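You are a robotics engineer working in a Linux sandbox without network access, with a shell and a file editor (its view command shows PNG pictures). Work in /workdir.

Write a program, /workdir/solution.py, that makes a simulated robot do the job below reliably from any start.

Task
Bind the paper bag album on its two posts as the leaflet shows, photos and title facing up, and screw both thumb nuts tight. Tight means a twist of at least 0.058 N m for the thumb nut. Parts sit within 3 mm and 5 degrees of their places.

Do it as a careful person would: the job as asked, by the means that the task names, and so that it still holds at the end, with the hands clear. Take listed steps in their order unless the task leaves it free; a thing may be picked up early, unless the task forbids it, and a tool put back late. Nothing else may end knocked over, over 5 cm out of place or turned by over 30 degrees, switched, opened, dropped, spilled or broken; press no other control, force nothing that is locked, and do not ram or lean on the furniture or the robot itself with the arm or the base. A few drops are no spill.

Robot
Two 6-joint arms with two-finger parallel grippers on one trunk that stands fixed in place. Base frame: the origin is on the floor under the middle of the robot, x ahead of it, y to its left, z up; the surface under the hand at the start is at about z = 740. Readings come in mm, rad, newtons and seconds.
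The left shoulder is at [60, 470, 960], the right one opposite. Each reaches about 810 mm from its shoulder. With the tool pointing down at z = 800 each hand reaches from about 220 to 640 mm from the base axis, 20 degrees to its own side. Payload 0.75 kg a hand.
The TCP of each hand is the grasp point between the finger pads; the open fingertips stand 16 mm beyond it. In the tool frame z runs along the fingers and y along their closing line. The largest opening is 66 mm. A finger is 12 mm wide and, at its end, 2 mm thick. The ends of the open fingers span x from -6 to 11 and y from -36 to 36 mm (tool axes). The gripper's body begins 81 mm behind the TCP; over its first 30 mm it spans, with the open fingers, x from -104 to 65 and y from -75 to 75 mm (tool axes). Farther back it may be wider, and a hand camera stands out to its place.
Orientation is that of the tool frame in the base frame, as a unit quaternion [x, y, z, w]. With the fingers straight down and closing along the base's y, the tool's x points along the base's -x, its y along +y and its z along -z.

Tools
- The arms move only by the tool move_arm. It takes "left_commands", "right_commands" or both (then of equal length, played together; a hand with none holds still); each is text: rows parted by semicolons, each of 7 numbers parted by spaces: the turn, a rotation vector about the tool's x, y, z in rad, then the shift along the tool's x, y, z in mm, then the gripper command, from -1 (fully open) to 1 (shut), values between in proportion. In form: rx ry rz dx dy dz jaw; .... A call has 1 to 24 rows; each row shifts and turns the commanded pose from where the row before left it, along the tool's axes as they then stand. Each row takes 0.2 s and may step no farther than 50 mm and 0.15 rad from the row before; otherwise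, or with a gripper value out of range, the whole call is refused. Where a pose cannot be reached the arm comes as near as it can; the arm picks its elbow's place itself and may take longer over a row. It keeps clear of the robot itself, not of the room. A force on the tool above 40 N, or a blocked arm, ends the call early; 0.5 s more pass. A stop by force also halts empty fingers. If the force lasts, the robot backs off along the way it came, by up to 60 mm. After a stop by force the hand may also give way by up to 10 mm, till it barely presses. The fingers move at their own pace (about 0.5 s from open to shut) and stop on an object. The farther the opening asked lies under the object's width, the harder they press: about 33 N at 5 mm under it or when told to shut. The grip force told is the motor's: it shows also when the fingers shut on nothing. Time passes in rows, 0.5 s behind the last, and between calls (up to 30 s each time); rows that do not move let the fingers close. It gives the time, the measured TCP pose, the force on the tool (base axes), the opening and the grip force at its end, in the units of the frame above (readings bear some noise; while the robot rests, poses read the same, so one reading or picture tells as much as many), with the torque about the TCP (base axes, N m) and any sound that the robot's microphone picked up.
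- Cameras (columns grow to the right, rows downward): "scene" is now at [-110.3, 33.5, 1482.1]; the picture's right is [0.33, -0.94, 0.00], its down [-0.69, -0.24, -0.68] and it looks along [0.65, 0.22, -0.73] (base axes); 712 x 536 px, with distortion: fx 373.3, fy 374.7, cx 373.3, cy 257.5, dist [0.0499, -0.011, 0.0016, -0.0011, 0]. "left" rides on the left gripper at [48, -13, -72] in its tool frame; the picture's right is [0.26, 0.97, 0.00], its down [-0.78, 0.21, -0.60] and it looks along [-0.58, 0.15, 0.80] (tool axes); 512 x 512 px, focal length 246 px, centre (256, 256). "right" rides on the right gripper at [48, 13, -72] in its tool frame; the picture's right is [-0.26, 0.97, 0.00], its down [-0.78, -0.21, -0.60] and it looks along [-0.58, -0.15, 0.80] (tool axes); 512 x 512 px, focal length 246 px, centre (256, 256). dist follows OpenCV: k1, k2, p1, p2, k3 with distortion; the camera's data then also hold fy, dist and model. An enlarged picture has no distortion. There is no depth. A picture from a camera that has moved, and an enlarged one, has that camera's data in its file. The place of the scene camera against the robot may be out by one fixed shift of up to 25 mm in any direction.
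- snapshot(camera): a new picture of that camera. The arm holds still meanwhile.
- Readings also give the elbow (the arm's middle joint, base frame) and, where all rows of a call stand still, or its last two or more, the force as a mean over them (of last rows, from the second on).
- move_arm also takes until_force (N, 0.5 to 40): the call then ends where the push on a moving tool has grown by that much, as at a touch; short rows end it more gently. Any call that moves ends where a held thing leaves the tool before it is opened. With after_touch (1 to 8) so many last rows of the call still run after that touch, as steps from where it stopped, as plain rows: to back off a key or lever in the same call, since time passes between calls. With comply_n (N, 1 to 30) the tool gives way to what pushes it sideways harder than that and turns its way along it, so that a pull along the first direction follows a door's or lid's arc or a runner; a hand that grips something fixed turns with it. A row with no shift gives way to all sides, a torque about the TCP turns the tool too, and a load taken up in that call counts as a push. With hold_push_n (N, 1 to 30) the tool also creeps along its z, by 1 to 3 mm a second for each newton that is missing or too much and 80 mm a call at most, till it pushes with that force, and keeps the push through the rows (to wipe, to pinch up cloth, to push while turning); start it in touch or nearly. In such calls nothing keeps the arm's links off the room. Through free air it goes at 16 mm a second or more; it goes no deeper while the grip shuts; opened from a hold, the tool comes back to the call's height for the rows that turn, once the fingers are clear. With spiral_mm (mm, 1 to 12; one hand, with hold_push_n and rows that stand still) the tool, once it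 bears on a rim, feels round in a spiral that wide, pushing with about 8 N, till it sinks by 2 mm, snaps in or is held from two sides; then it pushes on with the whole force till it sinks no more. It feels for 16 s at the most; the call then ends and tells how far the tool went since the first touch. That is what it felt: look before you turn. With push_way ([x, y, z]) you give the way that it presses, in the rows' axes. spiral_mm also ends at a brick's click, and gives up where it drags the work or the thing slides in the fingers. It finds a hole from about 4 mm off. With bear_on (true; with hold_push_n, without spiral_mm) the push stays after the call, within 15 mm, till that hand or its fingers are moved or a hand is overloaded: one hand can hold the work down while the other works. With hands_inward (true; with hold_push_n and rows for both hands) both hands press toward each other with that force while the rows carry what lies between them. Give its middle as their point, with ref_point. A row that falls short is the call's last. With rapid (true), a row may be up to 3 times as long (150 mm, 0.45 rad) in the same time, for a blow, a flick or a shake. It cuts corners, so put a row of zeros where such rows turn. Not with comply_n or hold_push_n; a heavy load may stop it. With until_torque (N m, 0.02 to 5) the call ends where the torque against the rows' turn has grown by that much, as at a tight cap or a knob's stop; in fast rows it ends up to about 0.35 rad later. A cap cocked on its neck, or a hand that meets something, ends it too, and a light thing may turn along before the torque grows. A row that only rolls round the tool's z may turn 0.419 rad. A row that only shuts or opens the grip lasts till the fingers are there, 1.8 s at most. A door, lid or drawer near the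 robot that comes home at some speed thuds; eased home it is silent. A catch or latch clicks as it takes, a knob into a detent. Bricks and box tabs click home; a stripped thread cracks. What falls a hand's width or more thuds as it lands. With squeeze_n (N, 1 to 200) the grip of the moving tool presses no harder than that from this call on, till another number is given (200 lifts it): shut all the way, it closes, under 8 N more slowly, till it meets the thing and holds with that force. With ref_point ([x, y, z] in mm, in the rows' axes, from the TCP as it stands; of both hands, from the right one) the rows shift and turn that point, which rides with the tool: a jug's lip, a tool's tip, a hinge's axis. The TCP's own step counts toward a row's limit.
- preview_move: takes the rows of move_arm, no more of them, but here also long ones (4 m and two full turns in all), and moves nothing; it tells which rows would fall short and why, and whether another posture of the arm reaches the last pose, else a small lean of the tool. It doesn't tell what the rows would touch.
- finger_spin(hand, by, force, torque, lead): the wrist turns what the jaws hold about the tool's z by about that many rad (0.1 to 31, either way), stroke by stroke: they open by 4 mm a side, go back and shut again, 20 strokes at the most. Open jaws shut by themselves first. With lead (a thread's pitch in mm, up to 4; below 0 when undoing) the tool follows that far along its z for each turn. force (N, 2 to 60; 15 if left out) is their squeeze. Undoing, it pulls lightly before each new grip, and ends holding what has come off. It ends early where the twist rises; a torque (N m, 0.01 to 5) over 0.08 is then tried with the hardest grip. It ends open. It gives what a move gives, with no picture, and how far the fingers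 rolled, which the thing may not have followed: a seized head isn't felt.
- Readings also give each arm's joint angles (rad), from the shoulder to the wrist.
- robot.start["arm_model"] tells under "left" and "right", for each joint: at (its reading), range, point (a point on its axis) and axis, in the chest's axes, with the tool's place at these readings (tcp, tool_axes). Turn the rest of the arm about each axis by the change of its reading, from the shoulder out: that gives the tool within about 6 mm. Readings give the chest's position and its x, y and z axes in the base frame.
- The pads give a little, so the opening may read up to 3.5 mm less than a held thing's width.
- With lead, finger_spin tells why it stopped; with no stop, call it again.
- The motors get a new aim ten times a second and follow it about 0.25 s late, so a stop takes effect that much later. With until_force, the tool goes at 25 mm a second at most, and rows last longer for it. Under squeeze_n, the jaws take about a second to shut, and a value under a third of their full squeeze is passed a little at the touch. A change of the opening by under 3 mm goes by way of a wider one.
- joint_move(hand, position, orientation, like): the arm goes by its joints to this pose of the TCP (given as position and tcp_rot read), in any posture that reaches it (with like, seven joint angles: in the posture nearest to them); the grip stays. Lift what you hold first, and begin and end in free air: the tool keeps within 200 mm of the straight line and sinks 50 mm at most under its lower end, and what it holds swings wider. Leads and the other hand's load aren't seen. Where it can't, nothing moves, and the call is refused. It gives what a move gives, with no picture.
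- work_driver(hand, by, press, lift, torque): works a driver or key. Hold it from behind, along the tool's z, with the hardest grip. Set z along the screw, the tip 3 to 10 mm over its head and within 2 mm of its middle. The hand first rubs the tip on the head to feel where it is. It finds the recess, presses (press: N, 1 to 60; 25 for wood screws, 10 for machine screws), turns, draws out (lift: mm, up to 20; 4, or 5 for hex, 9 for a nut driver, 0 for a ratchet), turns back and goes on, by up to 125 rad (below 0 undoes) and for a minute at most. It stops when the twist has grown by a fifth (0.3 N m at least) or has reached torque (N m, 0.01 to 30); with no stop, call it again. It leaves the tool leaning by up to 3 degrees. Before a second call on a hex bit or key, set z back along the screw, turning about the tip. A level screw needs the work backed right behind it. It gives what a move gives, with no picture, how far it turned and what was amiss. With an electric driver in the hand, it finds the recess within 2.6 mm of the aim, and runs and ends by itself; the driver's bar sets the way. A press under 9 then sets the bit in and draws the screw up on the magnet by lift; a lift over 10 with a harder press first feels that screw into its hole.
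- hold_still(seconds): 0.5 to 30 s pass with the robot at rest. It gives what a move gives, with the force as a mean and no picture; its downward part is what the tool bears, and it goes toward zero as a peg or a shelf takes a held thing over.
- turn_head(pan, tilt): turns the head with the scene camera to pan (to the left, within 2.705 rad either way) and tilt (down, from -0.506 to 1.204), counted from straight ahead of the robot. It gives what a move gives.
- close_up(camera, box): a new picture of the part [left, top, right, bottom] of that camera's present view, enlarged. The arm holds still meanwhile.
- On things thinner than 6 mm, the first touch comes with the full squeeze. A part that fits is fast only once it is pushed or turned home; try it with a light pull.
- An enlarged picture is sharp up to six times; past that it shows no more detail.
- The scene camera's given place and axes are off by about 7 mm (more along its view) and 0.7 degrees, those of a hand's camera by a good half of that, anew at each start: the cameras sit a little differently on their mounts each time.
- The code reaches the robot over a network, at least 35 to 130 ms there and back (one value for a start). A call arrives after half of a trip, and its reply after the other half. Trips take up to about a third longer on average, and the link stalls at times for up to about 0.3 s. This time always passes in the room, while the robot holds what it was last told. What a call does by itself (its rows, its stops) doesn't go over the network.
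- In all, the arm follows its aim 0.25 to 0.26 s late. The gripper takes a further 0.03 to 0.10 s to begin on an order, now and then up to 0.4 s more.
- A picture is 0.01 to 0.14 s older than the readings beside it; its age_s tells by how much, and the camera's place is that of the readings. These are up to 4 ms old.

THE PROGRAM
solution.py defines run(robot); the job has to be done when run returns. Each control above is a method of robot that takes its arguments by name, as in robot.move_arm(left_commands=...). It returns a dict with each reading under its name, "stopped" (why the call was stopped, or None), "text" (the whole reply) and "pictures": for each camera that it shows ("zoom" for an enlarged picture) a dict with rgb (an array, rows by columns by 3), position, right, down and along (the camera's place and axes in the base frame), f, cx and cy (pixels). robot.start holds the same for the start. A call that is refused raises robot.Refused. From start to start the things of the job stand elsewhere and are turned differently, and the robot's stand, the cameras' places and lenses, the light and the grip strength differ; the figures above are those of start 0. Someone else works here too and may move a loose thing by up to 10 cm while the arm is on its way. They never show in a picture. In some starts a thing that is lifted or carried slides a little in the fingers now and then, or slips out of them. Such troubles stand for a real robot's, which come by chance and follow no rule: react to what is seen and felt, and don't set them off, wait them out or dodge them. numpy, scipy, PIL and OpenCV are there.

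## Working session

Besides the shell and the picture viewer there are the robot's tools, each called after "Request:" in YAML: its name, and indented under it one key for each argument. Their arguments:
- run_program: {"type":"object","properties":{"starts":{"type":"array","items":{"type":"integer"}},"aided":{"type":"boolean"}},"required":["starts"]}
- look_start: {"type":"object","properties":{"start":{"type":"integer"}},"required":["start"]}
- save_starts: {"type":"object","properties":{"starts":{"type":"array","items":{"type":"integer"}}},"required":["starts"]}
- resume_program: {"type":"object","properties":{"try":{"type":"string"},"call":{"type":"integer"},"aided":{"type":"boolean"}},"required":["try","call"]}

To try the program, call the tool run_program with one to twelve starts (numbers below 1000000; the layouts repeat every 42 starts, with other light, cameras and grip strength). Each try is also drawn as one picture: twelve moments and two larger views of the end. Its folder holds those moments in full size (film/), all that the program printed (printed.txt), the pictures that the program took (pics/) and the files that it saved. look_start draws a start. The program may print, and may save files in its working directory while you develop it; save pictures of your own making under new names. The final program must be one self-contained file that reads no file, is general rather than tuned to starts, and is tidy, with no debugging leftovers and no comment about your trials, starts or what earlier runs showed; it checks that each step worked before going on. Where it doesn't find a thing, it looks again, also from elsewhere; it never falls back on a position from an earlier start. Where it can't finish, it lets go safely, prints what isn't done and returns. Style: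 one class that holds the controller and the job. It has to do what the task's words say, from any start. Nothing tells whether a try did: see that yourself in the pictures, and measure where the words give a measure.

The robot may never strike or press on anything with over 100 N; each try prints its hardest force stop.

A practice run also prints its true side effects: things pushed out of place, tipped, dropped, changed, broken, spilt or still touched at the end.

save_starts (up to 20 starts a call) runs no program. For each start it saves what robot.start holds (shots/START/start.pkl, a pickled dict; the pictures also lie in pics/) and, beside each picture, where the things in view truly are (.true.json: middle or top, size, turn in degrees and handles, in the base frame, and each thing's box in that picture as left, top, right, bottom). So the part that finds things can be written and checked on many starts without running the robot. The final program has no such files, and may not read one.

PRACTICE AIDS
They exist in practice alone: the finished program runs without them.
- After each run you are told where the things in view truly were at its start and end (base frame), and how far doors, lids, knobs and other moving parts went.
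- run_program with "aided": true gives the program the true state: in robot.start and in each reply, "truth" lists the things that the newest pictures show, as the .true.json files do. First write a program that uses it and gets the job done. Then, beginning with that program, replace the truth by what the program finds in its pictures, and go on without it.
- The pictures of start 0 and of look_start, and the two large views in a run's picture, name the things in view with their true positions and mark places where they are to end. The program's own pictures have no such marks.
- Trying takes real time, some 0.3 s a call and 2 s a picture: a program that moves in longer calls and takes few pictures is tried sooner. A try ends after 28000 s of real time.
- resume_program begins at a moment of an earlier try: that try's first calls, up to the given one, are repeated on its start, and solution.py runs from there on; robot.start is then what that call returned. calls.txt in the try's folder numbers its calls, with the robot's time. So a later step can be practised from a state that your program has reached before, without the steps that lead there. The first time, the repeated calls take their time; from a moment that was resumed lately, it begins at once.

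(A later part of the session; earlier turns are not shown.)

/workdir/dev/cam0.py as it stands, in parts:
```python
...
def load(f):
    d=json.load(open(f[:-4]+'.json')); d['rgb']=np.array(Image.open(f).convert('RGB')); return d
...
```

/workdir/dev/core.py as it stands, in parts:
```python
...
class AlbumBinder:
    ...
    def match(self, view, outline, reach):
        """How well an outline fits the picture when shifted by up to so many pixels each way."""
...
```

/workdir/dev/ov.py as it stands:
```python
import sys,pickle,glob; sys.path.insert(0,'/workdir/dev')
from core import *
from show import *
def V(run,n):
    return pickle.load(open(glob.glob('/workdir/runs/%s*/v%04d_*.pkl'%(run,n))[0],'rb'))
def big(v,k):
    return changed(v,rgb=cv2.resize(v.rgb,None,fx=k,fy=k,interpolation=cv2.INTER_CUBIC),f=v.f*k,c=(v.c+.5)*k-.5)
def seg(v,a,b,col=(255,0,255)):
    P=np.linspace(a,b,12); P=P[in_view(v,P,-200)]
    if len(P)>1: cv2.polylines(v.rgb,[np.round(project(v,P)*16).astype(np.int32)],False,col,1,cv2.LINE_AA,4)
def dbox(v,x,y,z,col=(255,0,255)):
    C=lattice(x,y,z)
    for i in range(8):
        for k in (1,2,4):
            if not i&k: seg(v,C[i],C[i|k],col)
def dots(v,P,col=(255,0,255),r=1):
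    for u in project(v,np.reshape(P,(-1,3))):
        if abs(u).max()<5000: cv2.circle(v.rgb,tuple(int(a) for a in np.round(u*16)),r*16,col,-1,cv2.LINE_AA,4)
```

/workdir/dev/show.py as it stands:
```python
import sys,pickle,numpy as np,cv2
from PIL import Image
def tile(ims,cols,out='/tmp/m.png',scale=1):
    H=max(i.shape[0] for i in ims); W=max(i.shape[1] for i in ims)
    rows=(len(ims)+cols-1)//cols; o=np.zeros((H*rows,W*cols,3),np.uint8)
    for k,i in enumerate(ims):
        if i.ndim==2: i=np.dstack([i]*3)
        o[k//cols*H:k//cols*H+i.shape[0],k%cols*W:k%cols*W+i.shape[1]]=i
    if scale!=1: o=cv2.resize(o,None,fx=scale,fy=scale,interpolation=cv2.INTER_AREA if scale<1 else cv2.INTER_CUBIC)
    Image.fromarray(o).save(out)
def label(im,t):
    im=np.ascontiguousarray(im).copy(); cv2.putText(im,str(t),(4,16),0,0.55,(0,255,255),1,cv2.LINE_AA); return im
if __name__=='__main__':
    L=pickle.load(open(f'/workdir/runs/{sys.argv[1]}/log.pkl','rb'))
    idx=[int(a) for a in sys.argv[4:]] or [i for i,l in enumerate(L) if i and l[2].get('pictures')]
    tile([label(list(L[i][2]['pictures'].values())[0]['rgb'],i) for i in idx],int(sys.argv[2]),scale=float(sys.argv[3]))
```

Request:
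run_program:
  starts: [3,5,10,12,16,17,20,22,25,27,34,40]
  aided: true

```text
start 3: the program ran to its end; ended at 40 s after 29 calls; force stops 0; side effects: none; picture: runs/024_start3/film.png
truly, at the start (base frame, mm): paper bag page middle [521.0, -55.0, 819.0], turned -180.0 degrees; spacer strip middle [339.0, 325.0, 760.0], turned 40.0 degrees; paper bag page middle [347.0, -55.0, 819.0], turned -180.0 degrees; spacer strip middle [370.0, 145.0, 760.0], turned -10.0 degrees; paper bag page middle [463.0, -55.0, 819.0], turned -180.0 degrees; spacer strip middle [360.0, 432.0, 760.0], turned -68.0 degrees; paper bag page middle [405.0, -55.0, 819.0], turned -180.0 degrees; spacer strip middle [461.0, 284.0, 760.0], turned 120.0 degrees; floral front cover middle [582.0, -55.0, 822.0], turned -19.0 degrees; thumb nut middle [664.0, 138.0, 747.0], turned 20.0 degrees; thumb nut middle [622.0, 293.0, 765.0], turned -141.0 degrees; post-bound back cover middle [505.0, 180.0, 826.0], turned -90.0 degrees; binding project board middle [465.0, 180.0, 774.0], turned -90.0 degrees
truly, at the end (base frame, mm): paper bag page middle [521.0, -55.0, 819.0], turned -180.0 degrees; spacer strip middle [339.0, 325.0, 760.0], turned 40.0 degrees; paper bag page middle [347.0, -55.0, 819.0], turned -180.0 degrees; spacer strip middle [370.0, 145.0, 760.0], turned -10.0 degrees; paper bag page middle [463.0, -55.0, 819.0], turned -180.0 degrees; spacer strip middle [360.0, 432.0, 760.0], turned -68.0 degrees; paper bag page middle [405.0, -55.0, 819.0], turned -180.0 degrees; spacer strip middle [461.0, 284.0, 760.0], turned 120.0 degrees; floral front cover middle [582.0, -55.0, 822.0], turned -19.0 degrees; thumb nut middle [664.0, 138.0, 747.0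], turned 20.0 degrees; thumb nut middle [622.0, 293.0, 765.0], turned -141.0 degrees; post-bound back cover middle [505.0, 180.0, 826.0], turned -90.0 degrees; binding project board middle [465.0, 180.0, 774.0], turned -90.0 degrees; album binding leaflet middle [790.0, 230.0, 873.0], turned -95.0 degrees; cloth middle [674.0, 683.0, 746.0], its own corners [[536.0, 785.0, 743.0], [535.0, 578.0, 745.0], [825.0, 603.0, 741.0], [812.0, 741.0, 741.0]], 59% lying open

start 5: the program ran to its end; ended at 37 s after 29 calls; force stops 0; side effects: none; picture: runs/024_start5/film.png
truly, at the start (base frame, mm): paper bag page middle [571.0, -255.0, 819.0], turned -180.0 degrees; spacer strip middle [426.0, 288.0, 760.0], turned 76.0 degrees; paper bag page middle [397.0, -255.0, 819.0], turned -180.0 degrees; spacer strip middle [463.0, 15.0, 760.0], turned -15.0 degrees; paper bag page middle [513.0, -255.0, 819.0], turned -180.0 degrees; spacer strip middle [421.0, 106.0, 760.0], turned -95.0 degrees; paper bag page middle [455.0, -255.0, 819.0], turned -180.0 degrees; spacer strip middle [570.0, 286.0, 770.0], turned -90.0 degrees; floral front cover middle [632.0, -255.0, 822.0], turned -17.0 degrees; thumb nut middle [636.0, 336.0, 750.0], turned 10.0 degrees; thumb nut middle [649.0, 205.0, 765.0], turned 120.0 degrees; post-bound back cover middle [555.0, -20.0, 826.0], turned -90.0 degrees; binding project board middle [515.0, -20.0, 774.0], turned -90.0 degrees
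truly, at the end (base frame, mm): paper bag page middle [571.0, -255.0, 819.0], turned -180.0 degrees; spacer strip middle [426.0, 288.0, 760.0], turned 76.0 degrees; paper bag page middle [397.0, -255.0, 819.0], turned -180.0 degrees; spacer strip middle [463.0, 15.0, 760.0], turned -15.0 degrees; paper bag page middle [513.0, -255.0, 819.0], turned -180.0 degrees; spacer strip middle [421.0, 106.0, 760.0], turned -95.0 degrees; paper bag page middle [455.0, -255.0, 819.0], turned -180.0 degrees; spacer strip middle [570.0, 286.0, 770.0], turned -90.0 degrees; floral front cover middle [632.0, -255.0, 822.0], turned -17.0 degrees; thumb nut middle [636.0, 336.0, 750.0], turned 10.0 degrees; thumb nut middle [649.0, 205.0, 765.0], turned 120.0 degrees; post-bound back cover middle [555.0, -20.0, 826.0], turned -90.0 degrees; album binding leaflet middle [839.0, 60.0, 873.0], turned -86.0 degrees; binding project board middle [515.0, -20.0, 774.0], turned -90.0 degrees; cloth middle [724.0, 483.0, 746.0], its own corners [[586.0, 585.0, 743.0], [585.0, 378.0, 745.0], [875.0, 403.0, 741.0], [862.0, 541.0, 741.0]], 59% lying open

start 10: the program ran to its end; ended at 38 s after 25 calls; force stops 0; side effects: none; picture: runs/024_start10/film.png
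truly, at the start (base frame, mm): paper bag page middle [471.0, -105.0, 819.0], turned -180.0 degrees; spacer strip middle [328.0, 115.0, 760.0], turned 128.0 degrees; paper bag page middle [297.0, -105.0, 819.0], turned -180.0 degrees; spacer strip middle [307.0, 214.0, 760.0], turned 138.0 degrees; paper bag page middle [413.0, -105.0, 819.0], turned -180.0 degrees; spacer strip middle [498.0, 427.0, 760.0], turned -178.0 degrees; paper bag page middle [355.0, -105.0, 819.0], turned -180.0 degrees; spacer strip middle [322.0, 433.0, 760.0], turned 70.0 degrees; floral front cover middle [532.0, -105.0, 822.0], turned -20.0 degrees; thumb nut middle [289.0, 326.0, 765.0], turned 58.0 degrees; post-bound back cover middle [455.0, 130.0, 826.0], turned -90.0 degrees; binding project board middle [415.0, 130.0, 774.0], turned -90.0 degrees
truly, at the end (base frame, mm): paper bag page middle [471.0, -105.0, 819.0], turned -180.0 degrees; spacer strip middle [328.0, 115.0, 760.0], turned 128.0 degrees; paper bag page middle [297.0, -105.0, 819.0], turned -180.0 degrees; spacer strip middle [307.0, 214.0, 760.0], turned 138.0 degrees; paper bag page middle [413.0, -105.0, 819.0], turned -180.0 degrees; spacer strip middle [498.0, 427.0, 760.0], turned -178.0 degrees; paper bag page middle [355.0, -105.0, 819.0], turned -180.0 degrees; spacer strip middle [322.0, 433.0, 760.0], turned 70.0 degrees; floral front cover middle [532.0, -105.0, 822.0], turned -20.0 degrees; thumb nut middle [289.0, 326.0, 765.0], turned 58.0 degrees; binding project board middle [415.0, 130.0, 774.0], turned -90.0 degrees; post-bound back cover middle [455.0, 130.0, 826.0], turned -90.0 degrees; cloth middle [624.0, 633.0, 746.0], its own corners [[486.0, 735.0, 743.0], [485.0, 528.0, 745.0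], [775.0, 553.0, 741.0], [762.0, 691.0, 741.0]], 59% lying open

start 12: the program ran to its end; ended at 43 s after 30 calls; force stops 0; side effects: none; picture: runs/024_start12/film.png
truly, at the start (base frame, mm): paper bag page middle [521.0, -55.0, 819.0], turned -180.0 degrees; spacer strip middle [538.0, 293.0, 760.0], turned -110.0 degrees; paper bag page middle [347.0, -55.0, 819.0], turned -180.0 degrees; spacer strip middle [339.0, 162.0, 760.0], turned 41.0 degrees; paper bag page middle [463.0, -55.0, 819.0], turned -180.0 degrees; spacer strip middle [520.0, 439.0, 770.0], turned -90.0 degrees; paper bag page middle [405.0, -55.0, 819.0], turned -180.0 degrees; spacer strip middle [401.0, 476.0, 760.0], turned -85.0 degrees; floral front cover middle [582.0, -55.0, 822.0], turned -18.0 degrees; thumb nut middle [497.0, 474.0, 765.0], turned 92.0 degrees; thumb nut middle [641.0, 269.0, 747.0], turned -55.0 degrees; post-bound back cover middle [505.0, 180.0, 826.0], turned -90.0 degrees; binding project board middle [465.0, 180.0, 774.0], turned -90.0 degrees
truly, at the end (base frame, mm): paper bag page middle [521.0, -55.0, 819.0], turned -180.0 degrees; spacer strip middle [538.0, 293.0, 760.0], turned -110.0 degrees; paper bag page middle [347.0, -55.0, 819.0], turned -180.0 degrees; spacer strip middle [339.0, 162.0, 760.0], turned 41.0 degrees; paper bag page middle [463.0, -55.0, 819.0], turned -180.0 degrees; spacer strip middle [520.0, 439.0, 770.0], turned -90.0 degrees; paper bag page middle [405.0, -55.0, 819.0], turned -180.0 degrees; spacer strip middle [401.0, 476.0, 760.0], turned -85.0 degrees; floral front cover middle [582.0, -55.0, 822.0], turned -18.0 degrees; thumb nut middle [497.0, 474.0, 765.0], turned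 92.0 degrees; thumb nut middle [641.0, 269.0, 747.0], turned -55.0 degrees; post-bound back cover middle [505.0, 180.0, 826.0], turned -90.0 degrees; binding project board middle [465.0, 180.0, 774.0], turned -90.0 degrees; album binding leaflet middle [793.0, 191.0, 873.0], turned -94.0 degrees

start 16: the program ran to its end; ended at 39 s after 26 calls; force stops 0; side effects: none; picture: runs/024_start16/film.png
truly, at the start (base frame, mm): paper bag page middle [521.0, -155.0, 819.0], turned -180.0 degrees; spacer strip middle [350.0, -41.0, 760.0], turned 77.0 degrees; paper bag page middle [347.0, -155.0, 819.0], turned -180.0 degrees; spacer strip middle [416.0, 372.0, 760.0], turned 27.0 degrees; paper bag page middle [463.0, -155.0, 819.0], turned -180.0 degrees; spacer strip middle [328.0, 285.0, 760.0], turned 23.0 degrees; paper bag page middle [405.0, -155.0, 819.0], turned -180.0 degrees; spacer strip middle [413.0, 170.0, 760.0], turned -81.0 degrees; floral front cover middle [582.0, -155.0, 822.0], turned -19.0 degrees; thumb nut middle [536.0, 199.0, 765.0], turned -84.0 degrees; post-bound back cover middle [505.0, 80.0, 826.0], turned -90.0 degrees; binding project board middle [465.0, 80.0, 774.0], turned -90.0 degrees
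truly, at the end (base frame, mm): paper bag page middle [521.0, -155.0, 819.0], turned -180.0 degrees; spacer strip middle [350.0, -41.0, 760.0], turned 77.0 degrees; paper bag page middle [347.0, -155.0, 819.0], turned -180.0 degrees; spacer strip middle [416.0, 372.0, 760.0], turned 27.0 degrees; paper bag page middle [463.0, -155.0, 819.0], turned -180.0 degrees; spacer strip middle [328.0, 285.0, 760.0], turned 23.0 degrees; paper bag page middle [405.0, -155.0, 819.0], turned -180.0 degrees; spacer strip middle [413.0, 170.0, 760.0], turned -81.0 degrees; floral front cover middle [582.0, -155.0, 822.0], turned -19.0 degrees; thumb nut middle [536.0, 199.0, 765.0], turned -84.0 degrees; post-bound back cover middle [505.0, 80.0, 826.0], turned -90.0 degrees; binding project board middle [465.0, 80.0, 774.0], turned -90.0 degrees; album binding leaflet middle [808.0, 161.0, 873.0], turned -94.0 degrees; cloth middle [674.0, 583.0, 746.0], its own corners [[536.0, 685.0, 743.0], [535.0, 478.0, 745.0], [825.0, 503.0, 741.0], [812.0, 641.0, 741.0]], 59% lying open

start 17: the program ran to its end; ended at 40 s after 29 calls; force stops 0; side effects: none; picture: runs/024_start17/film.png
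truly, at the start (base frame, mm): paper bag page middle [471.0, -305.0, 819.0], turned -180.0 degrees; spacer strip middle [470.0, 95.0, 770.0], turned -90.0 degrees; paper bag page middle [297.0, -305.0, 819.0], turned -180.0 degrees; spacer strip middle [276.0, 170.0, 760.0], turned -174.0 degrees; paper bag page middle [413.0, -305.0, 819.0], turned -180.0 degrees; spacer strip middle [339.0, 60.0, 760.0], turned -72.0 degrees; paper bag page middle [355.0, -305.0, 819.0], turned -180.0 degrees; spacer strip middle [470.0, 236.0, 770.0], turned -90.0 degrees; floral front cover middle [532.0, -305.0, 822.0], turned -17.0 degrees; thumb nut middle [504.0, 19.0, 765.0], turned 159.0 degrees; thumb nut middle [560.0, -54.0, 765.0], turned 36.0 degrees; post-bound back cover middle [455.0, -70.0, 826.0], turned -90.0 degrees; binding project board middle [415.0, -70.0, 774.0], turned -90.0 degrees
truly, at the end (base frame, mm): paper bag page middle [471.0, -305.0, 819.0], turned -180.0 degrees; spacer strip middle [470.0, 95.0, 770.0], turned -90.0 degrees; paper bag page middle [297.0, -305.0, 819.0], turned -180.0 degrees; spacer strip middle [276.0, 170.0, 760.0], turned -174.0 degrees; paper bag page middle [413.0, -305.0, 819.0], turned -180.0 degrees; spacer strip middle [339.0, 60.0, 760.0], turned -72.0 degrees; paper bag page middle [355.0, -305.0, 819.0], turned -180.0 degrees; spacer strip middle [470.0, 236.0, 770.0], turned -90.0 degrees; floral front cover middle [532.0, -305.0, 822.0], turned -17.0 degrees; thumb nut middle [504.0, 19.0, 765.0], turned 159.0 degrees; thumb nut middle [560.0, -54.0, 765.0], turned 36.0 degrees; post-bound back cover middle [455.0, -70.0, 826.0], turned -90.0 degrees; binding project board middle [415.0, -70.0, 774.0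], turned -90.0 degrees; album binding leaflet middle [748.0, -37.0, 873.0], turned -98.0 degrees

start 20: the program ran to its end; ended at 42 s after 30 calls; force stops 0; side effects: none; picture: runs/024_start20/film.png
truly, at the start (base frame, mm): paper bag page middle [521.0, -255.0, 819.0], turned -180.0 degrees; spacer strip middle [399.0, -114.0, 760.0], turned 97.0 degrees; paper bag page middle [347.0, -255.0, 819.0], turned -180.0 degrees; spacer strip middle [620.0, -61.0, 760.0], turned 3.0 degrees; paper bag page middle [463.0, -255.0, 819.0], turned -180.0 degrees; spacer strip middle [351.0, 222.0, 760.0], turned -109.0 degrees; paper bag page middle [405.0, -255.0, 819.0], turned -180.0 degrees; spacer strip middle [366.0, 303.0, 760.0], turned -108.0 degrees; floral front cover middle [582.0, -255.0, 822.0], turned -20.0 degrees; thumb nut middle [587.0, 118.0, 765.0], turned -146.0 degrees; thumb nut middle [343.0, 76.0, 765.0], turned 112.0 degrees; post-bound back cover middle [505.0, -20.0, 826.0], turned -90.0 degrees; binding project board middle [465.0, -20.0, 774.0], turned -90.0 degrees
truly, at the end (base frame, mm): paper bag page middle [521.0, -255.0, 819.0], turned -180.0 degrees; spacer strip middle [399.0, -114.0, 760.0], turned 97.0 degrees; paper bag page middle [347.0, -255.0, 819.0], turned -180.0 degrees; spacer strip middle [620.0, -61.0, 760.0], turned 3.0 degrees; paper bag page middle [463.0, -255.0, 819.0], turned -180.0 degrees; spacer strip middle [351.0, 222.0, 760.0], turned -109.0 degrees; paper bag page middle [405.0, -255.0, 819.0], turned -180.0 degrees; spacer strip middle [366.0, 303.0, 760.0], turned -108.0 degrees; floral front cover middle [582.0, -255.0, 822.0], turned -20.0 degrees; thumb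 nut middle [587.0, 118.0, 765.0], turned -146.0 degrees; thumb nut middle [343.0, 76.0, 765.0], turned 112.0 degrees; binding project board middle [465.0, -20.0, 774.0], turned -90.0 degrees; post-bound back cover middle [505.0, -20.0, 826.0], turned -90.0 degrees; album binding leaflet middle [805.0, 22.0, 873.0], turned -100.0 degrees

start 22: the program ran to its end; ended at 39 s after 29 calls; force stops 0; side effects: none; picture: runs/024_start22/film.png
truly, at the start (base frame, mm): paper bag page middle [571.0, -205.0, 819.0], turned -180.0 degrees; spacer strip middle [603.0, -96.0, 760.0], turned -101.0 degrees; paper bag page middle [397.0, -205.0, 819.0], turned -180.0 degrees; spacer strip middle [438.0, -43.0, 760.0], turned -18.0 degrees; paper bag page middle [513.0, -205.0, 819.0], turned -180.0 degrees; spacer strip middle [400.0, 323.0, 760.0], turned -80.0 degrees; paper bag page middle [455.0, -205.0, 819.0], turned -180.0 degrees; spacer strip middle [384.0, 77.0, 760.0], turned 45.0 degrees; floral front cover middle [632.0, -205.0, 822.0], turned -22.0 degrees; thumb nut middle [574.0, 424.0, 748.0], turned -175.0 degrees; thumb nut middle [474.0, 224.0, 765.0], turned 33.0 degrees; post-bound back cover middle [555.0, 30.0, 826.0], turned -90.0 degrees; binding project board middle [515.0, 30.0, 774.0], turned -90.0 degrees
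truly, at the end (base frame, mm): paper bag page middle [571.0, -205.0, 819.0], turned -180.0 degrees; spacer strip middle [603.0, -96.0, 760.0], turned -101.0 degrees; paper bag page middle [397.0, -205.0, 819.0], turned -180.0 degrees; spacer strip middle [438.0, -43.0, 760.0], turned -18.0 degrees; paper bag page middle [513.0, -205.0, 819.0], turned -180.0 degrees; spacer strip middle [400.0, 323.0, 760.0], turned -80.0 degrees; paper bag page middle [455.0, -205.0, 819.0], turned -180.0 degrees; spacer strip middle [384.0, 77.0, 760.0], turned 45.0 degrees; floral front cover middle [632.0, -205.0, 822.0], turned -22.0 degrees; thumb nut middle [574.0, 424.0, 748.0], turned -175.0 degrees; thumb nut middle [474.0, 224.0, 765.0], turned 33.0 degrees; post-bound back cover middle [555.0, 30.0, 826.0], turned -90.0 degrees; binding project board middle [515.0, 30.0, 774.0], turned -90.0 degrees; cloth middle [724.0, 533.0, 746.0], its own corners [[586.0, 635.0, 743.0], [585.0, 428.0, 745.0], [875.0, 453.0, 741.0], [862.0, 591.0, 741.0]], 59% lying open; album binding leaflet middle [823.0, -18.0, 873.0], turned -92.0 degrees

start 25: the program ran to its end; ended at 48 s after 31 calls; force stops 0; side effects: none; picture: runs/024_start25/film.png
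truly, at the start (base frame, mm): paper bag page middle [521.0, -205.0, 819.0], turned -180.0 degrees; spacer strip middle [391.0, 79.0, 760.0], turned -42.0 degrees; paper bag page middle [347.0, -205.0, 819.0], turned -180.0 degrees; spacer strip middle [520.0, 242.0, 770.0], turned -90.0 degrees; paper bag page middle [463.0, -205.0, 819.0], turned -180.0 degrees; spacer strip middle [520.0, 289.0, 770.0], turned -90.0 degrees; paper bag page middle [405.0, -205.0, 819.0], turned -180.0 degrees; spacer strip middle [353.0, 216.0, 760.0], turned -5.0 degrees; floral front cover middle [582.0, -205.0, 822.0], turned -22.0 degrees; thumb nut middle [501.0, 382.0, 748.0], turned 0.0 degrees; thumb nut middle [440.0, -60.0, 765.0], turned -49.0 degrees; post-bound back cover middle [505.0, 30.0, 826.0], turned -90.0 degrees; binding project board middle [465.0, 30.0, 774.0], turned -90.0 degrees
truly, at the end (base frame, mm): spacer strip middle [391.0, 79.0, 760.0], turned -42.0 degrees; paper bag page middle [347.0, -205.0, 819.0], turned -180.0 degrees; spacer strip middle [520.0, 242.0, 770.0], turned -90.0 degrees; paper bag page middle [463.0, -205.0, 819.0], turned -180.0 degrees; spacer strip middle [520.0, 289.0, 770.0], turned -90.0 degrees; paper bag page middle [405.0, -205.0, 819.0], turned -180.0 degrees; spacer strip middle [353.0, 216.0, 760.0], turned -5.0 degrees; floral front cover middle [582.0, -205.0, 822.0], turned -22.0 degrees; thumb nut middle [501.0, 382.0, 748.0], turned 0.0 degrees; thumb nut middle [440.0, -60.0, 765.0], turned -49.0 degrees; post-bound back cover middle [505.0, 30.0, 826.0], turned -90.0 degrees; binding project board middle [465.0, 30.0, 774.0], turned -90.0 degrees; album binding leaflet middle [807.0, 8.0, 873.0],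 turned -79.0 degrees

start 27: the program ran to its end; ended at 41 s after 30 calls; force stops 0; side effects: none; picture: runs/024_start27/film.png
truly, at the start (base frame, mm): paper bag page middle [521.0, -155.0, 819.0], turned -180.0 degrees; spacer strip middle [441.0, 342.0, 760.0], turned 176.0 degrees; paper bag page middle [347.0, -155.0, 819.0], turned -180.0 degrees; spacer strip middle [610.0, -20.0, 760.0], turned -9.0 degrees; paper bag page middle [463.0, -155.0, 819.0], turned -180.0 degrees; spacer strip middle [518.0, 269.0, 760.0], turned 147.0 degrees; paper bag page middle [405.0, -155.0, 819.0], turned -180.0 degrees; spacer strip middle [337.0, 333.0, 760.0], turned -46.0 degrees; floral front cover middle [582.0, -155.0, 822.0], turned -22.0 degrees; thumb nut middle [344.0, 71.0, 765.0], turned 111.0 degrees; thumb nut middle [446.0, 167.0, 765.0], turned 67.0 degrees; post-bound back cover middle [505.0, 80.0, 826.0], turned -90.0 degrees; binding project board middle [465.0, 80.0, 774.0], turned -90.0 degrees
truly, at the end (base frame, mm): paper bag page middle [521.0, -155.0, 819.0], turned -180.0 degrees; spacer strip middle [441.0, 342.0, 760.0], turned 176.0 degrees; paper bag page middle [347.0, -155.0, 819.0], turned -180.0 degrees; spacer strip middle [610.0, -20.0, 760.0], turned -9.0 degrees; paper bag page middle [463.0, -155.0, 819.0], turned -180.0 degrees; spacer strip middle [518.0, 269.0, 760.0], turned 147.0 degrees; paper bag page middle [405.0, -155.0, 819.0], turned -180.0 degrees; spacer strip middle [337.0, 333.0, 760.0], turned -46.0 degrees; floral front cover middle [582.0, -155.0, 822.0], turned -22.0 degrees; thumb nut middle [344.0, 71.0, 765.0], turned 111.0 degrees; thumb nut middle [446.0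, 167.0, 765.0], turned 67.0 degrees; post-bound back cover middle [505.0, 80.0, 826.0], turned -90.0 degrees; binding project board middle [465.0, 80.0, 774.0], turned -90.0 degrees; album binding leaflet middle [803.0, -7.0, 873.0], turned -101.0 degrees

start 34: the program ran to its end; ended at 40 s after 30 calls; force stops 0; side effects: none; picture: runs/024_start34/film.png
truly, at the start (base frame, mm): paper bag page middle [521.0, -255.0, 819.0], turned -180.0 degrees; spacer strip middle [376.0, 79.0, 760.0], turned 177.0 degrees; paper bag page middle [347.0, -255.0, 819.0], turned -180.0 degrees; spacer strip middle [375.0, 257.0, 760.0], turned -9.0 degrees; paper bag page middle [463.0, -255.0, 819.0], turned -180.0 degrees; spacer strip middle [439.0, 143.0, 760.0], turned 2.0 degrees; paper bag page middle [405.0, -255.0, 819.0], turned -180.0 degrees; spacer strip middle [544.0, 187.0, 760.0], turned 4.0 degrees; floral front cover middle [582.0, -255.0, 822.0], turned -23.0 degrees; thumb nut middle [303.0, 77.0, 765.0], turned -60.0 degrees; thumb nut middle [476.0, 334.0, 748.0], turned 172.0 degrees; post-bound back cover middle [505.0, -20.0, 826.0], turned -90.0 degrees; binding project board middle [465.0, -20.0, 774.0], turned -90.0 degrees
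truly, at the end (base frame, mm): paper bag page middle [521.0, -255.0, 819.0], turned -180.0 degrees; spacer strip middle [332.0, 138.0, 760.0], turned 177.0 degrees; paper bag page middle [347.0, -255.0, 819.0], turned -180.0 degrees; spacer strip middle [375.0, 257.0, 760.0], turned -9.0 degrees; paper bag page middle [463.0, -255.0, 819.0], turned -180.0 degrees; spacer strip middle [439.0, 143.0, 760.0], turned 2.0 degrees; paper bag page middle [405.0, -255.0, 819.0], turned -180.0 degrees; spacer strip middle [544.0, 187.0, 760.0], turned 4.0 degrees; floral front cover middle [582.0, -255.0, 822.0], turned -23.0 degrees; thumb nut middle [303.0, 77.0, 765.0], turned -60.0 degrees; thumb nut middle [476.0, 334.0, 748.0], turned 172.0 degrees; cloth middle [674.0, 483.0, 746.0], its own corners [[536.0, 585.0, 743.0], [535.0, 378.0, 745.0], [825.0, 403.0, 741.0], [812.0, 541.0, 741.0]], 59% lying open; post-bound back cover middle [505.0, -20.0, 826.0], turned -90.0 degrees; binding project board middle [465.0, -20.0, 774.0], turned -90.0 degrees; album binding leaflet middle [797.0, 72.0, 873.0], turned -98.0 degrees

start 40: the program ran to its end; ended at 46 s after 29 calls; force stops 0; side effects: none; picture: runs/024_start40/film.png
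truly, at the start (base frame, mm): paper bag page middle [571.0, -305.0, 819.0], turned -180.0 degrees; spacer strip middle [437.0, 251.0, 760.0], turned 83.0 degrees; paper bag page middle [397.0, -305.0, 819.0], turned -180.0 degrees; spacer strip middle [657.0, 95.0, 760.0], turned 21.0 degrees; paper bag page middle [513.0, -305.0, 819.0], turned -180.0 degrees; spacer strip middle [570.0, 189.0, 770.0], turned -90.0 degrees; paper bag page middle [455.0, -305.0, 819.0], turned -180.0 degrees; spacer strip middle [387.0, -8.0, 760.0], turned 137.0 degrees; floral front cover middle [632.0, -305.0, 822.0], turned -19.0 degrees; thumb nut middle [327.0, -163.0, 747.0], turned -144.0 degrees; thumb nut middle [570.0, 17.0, 765.0], turned -32.0 degrees; post-bound back cover middle [555.0, -70.0, 826.0], turned -90.0 degrees; binding project board middle [515.0, -70.0, 774.0], turned -90.0 degrees
truly, at the end (base frame, mm): paper bag page middle [571.0, -305.0, 819.0], turned -180.0 degrees; spacer strip middle [437.0, 251.0, 760.0], turned 83.0 degrees; paper bag page middle [397.0, -305.0, 819.0], turned -180.0 degrees; spacer strip middle [657.0, 95.0, 760.0], turned 21.0 degrees; paper bag page middle [513.0, -305.0, 819.0], turned -180.0 degrees; spacer strip middle [570.0, 189.0, 770.0], turned -90.0 degrees; paper bag page middle [455.0, -305.0, 819.0], turned -180.0 degrees; spacer strip middle [387.0, -8.0, 760.0], turned 137.0 degrees; floral front cover middle [632.0, -305.0, 822.0], turned -19.0 degrees; thumb nut middle [327.0, -163.0, 747.0], turned -144.0 degrees; thumb nut middle [570.0, 17.0, 765.0], turned -32.0 degrees; post-bound back cover middle [555.0, -70.0, 826.0], turned -90.0 degrees; binding project board middle [515.0, -70.0, 774.0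], turned -90.0 degrees; album binding leaflet middle [845.0, -95.0, 873.0], turned -102.0 degrees; cloth middle [724.0, 433.0, 746.0], its own corners [[586.0, 536.0, 743.0], [585.0, 328.0, 745.0], [875.0, 353.0, 741.0], [861.0, 492.0, 741.0]], 59% lying open
```

```bash
cd /workdir
python3 - <<'E'
import sys,glob,pickle; sys.path.insert(0,'dev')
from ov import *
ims=[]
for n in (3,20,25):
    for f in sorted(glob.glob(f'runs/024_start{n}/v*_wide.pkl')+glob.glob(f'runs/024_start{n}/v*_tile.pkl')):
        v=pickle.load(open(f,'rb')); ims.append(label(v.rgb,'%d f%.0f'%(n,v.f))); print(n,v.box,v.rgb.shape,v.f,v.c,v.p,v.R[:,2])
tile(ims,4,scale=0.62)
E
grep -h -e nonut -e nopose -e False runs/024_*/out.txt
```

```text
3 [181, 146, 712, 456] (539, 712, 3) 507.9 [259.7 211.2] [-116.   31. 1474.] [ 0.5881808   0.19998374 -0.78361333]
3 [410, 204, 555, 377] (539, 712, 3) 1161.2 [ 15.5 166.7] [-116.   31. 1474.] [ 0.5881808   0.19998374 -0.78361333]
3 [297, 183, 455, 337] (539, 712, 3) 1300.8 [345.7 260.2] [-116.   31. 1474.] [ 0.5881808   0.19998374 -0.78361333]
3 [197, 164, 365, 303] (539, 712, 3) 1441.3 [711.2 361.7] [-116.   31. 1474.] [ 0.5881808   0.19998374 -0.78361333]
20 [135, 192, 651, 425] (539, 712, 3) 496.0 [328.4 198.5] [-106.6   15.6 1481. ] [ 0.6665214   0.10328312 -0.73829656]
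20 [459, 235, 599, 391] (539, 712, 3) 1229.3 [-182.    77.7] [-106.6   15.6 1481. ] [ 0.6665214   0.10328312 -0.73829656]
20 [342, 226, 470, 373] (539, 712, 3) 1299.1 [235.  115.5] [-106.6   15.6 1481. ] [ 0.6665214   0.10328312 -0.73829656]
20 [229, 217, 377, 356] (539, 712, 3) 1370.8 [627.1 157. ] [-106.6   15.6 1481. ] [ 0.6665214   0.10328312 -0.73829656]
25 [82, 226, 540, 426] (539, 712, 3) 472.7 [448.  162.1] [-102.   -13.6 1487.4] [ 0.71327452 -0.0921613  -0.69479907]
25 [361, 245, 484, 366] (539, 712, 3) 1330.4 [135.1  55.4] [-102.   -13.6 1487.4] [ 0.71327452 -0.0921613  -0.69479907]
25 [274, 252, 386, 379] (539, 712, 3) 1269.9 [540.2  22.9] [-102.   -13.6 1487.4] [ 0.71326995 -0.09219667 -0.69479907]
25 [162, 259, 293, 393] (539, 712, 3) 1208.8 [939.2  -5.5] [-102.   -13.6 1487.4] [ 0.71326995 -0.09219667 -0.69479907]
24 look left False -1.0 [-0.   -0.28 -0.01]
24 look left False 62.6 [-0.29 -0.43 -0.23]
```

View /tmp/m.png

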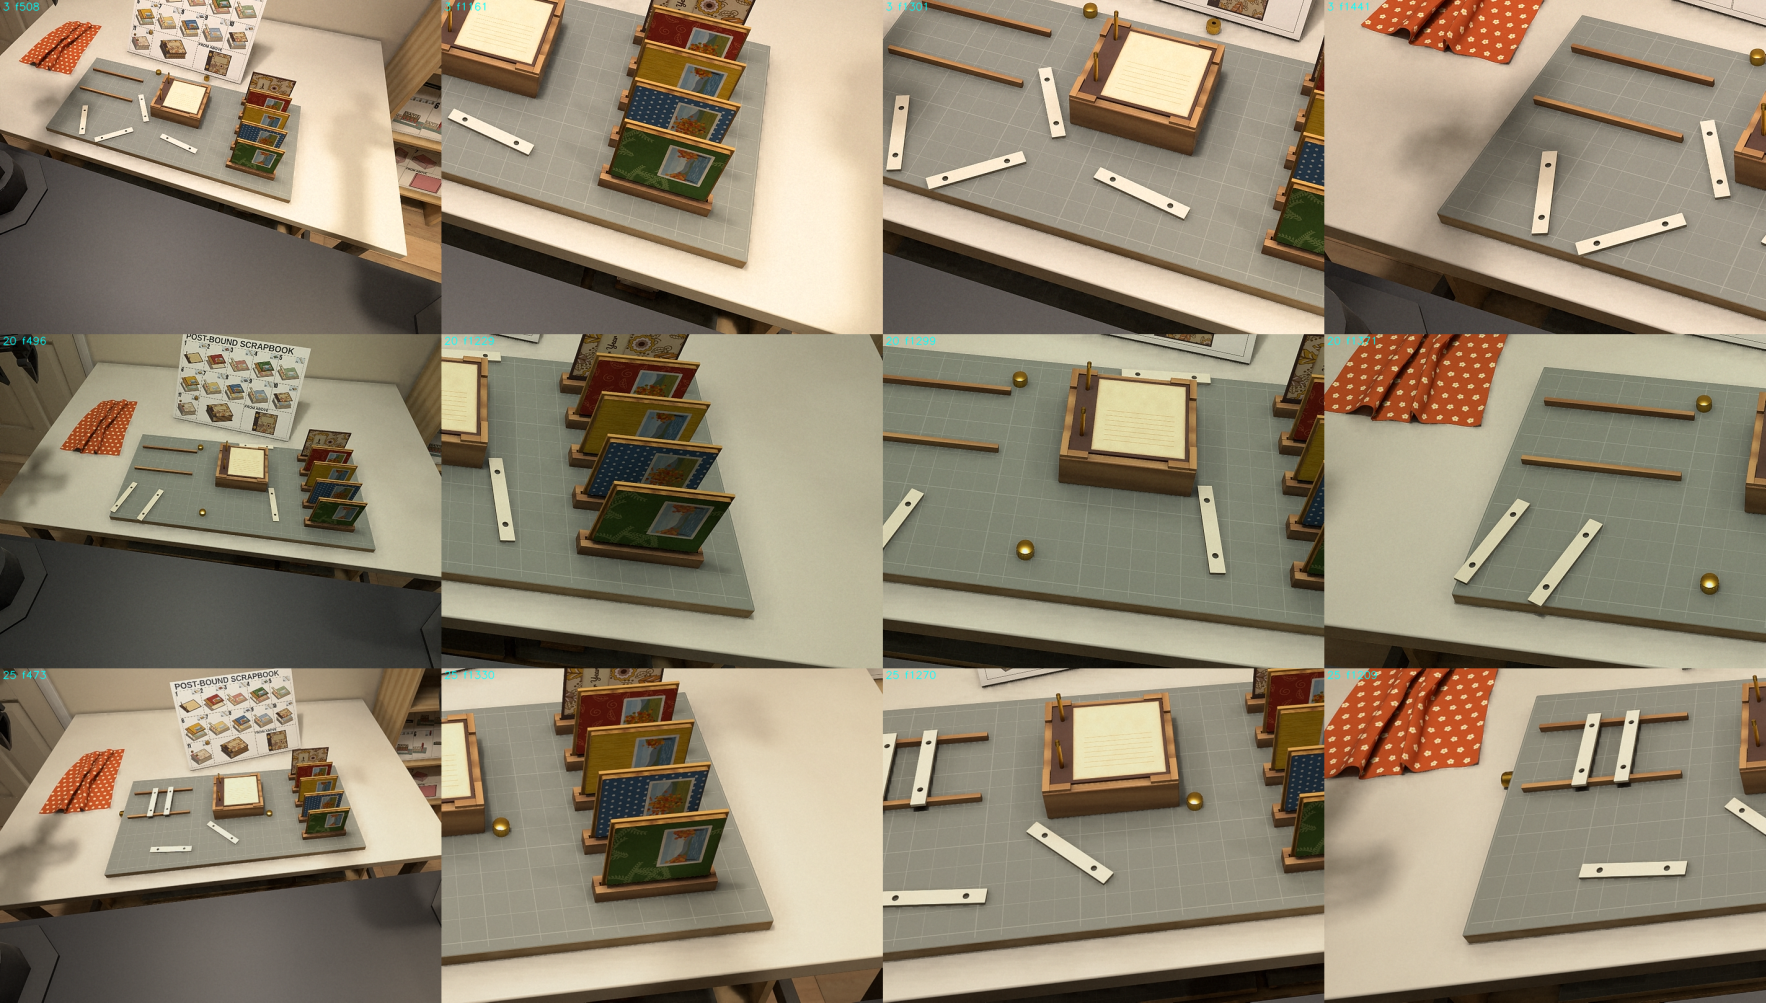

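```bash
cd /workdir; python3 - <<'E'
import sys,glob,pickle,re; sys.path.insert(0,'dev')
from ov import *
ims=[]
for d in sorted(glob.glob('runs/024_*')):
    n=d.split('start')[1]
    for l in open(d+'/out.txt'):
        m=re.match(r'(\d+) nut \[(.*)\]',l)
        if m:
            v=pickle.load(open(glob.glob(d+'/v%04d_*z.pkl'%(int(m[1])+1))[0],'rb')); P=np.array(m[2].split(),float)
            ims.append(label(cv2.resize(v.rgb,(256,256),interpolation=cv2.INTER_AREA),'%s %d %s'%(n,int(m[1])+1,P.astype(int).tolist())))
tile(ims,6)
print(pickle.load(open(glob.glob('runs/024_start3/v*_wide.pkl')[0],'rb')).raw)
E
```

```text
{'position': array([-116.,   31., 1474.]), 'right': array([ 0.3219, -0.9468,  0.    ]), 'down': array([-0.7419, -0.2522, -0.6212]), 'along': array([ 0.5882,  0.2   , -0.7836]), 'f': 507.9, 'cx': 260.2, 'cy': 211.7, 'age_s': 0.037}
```

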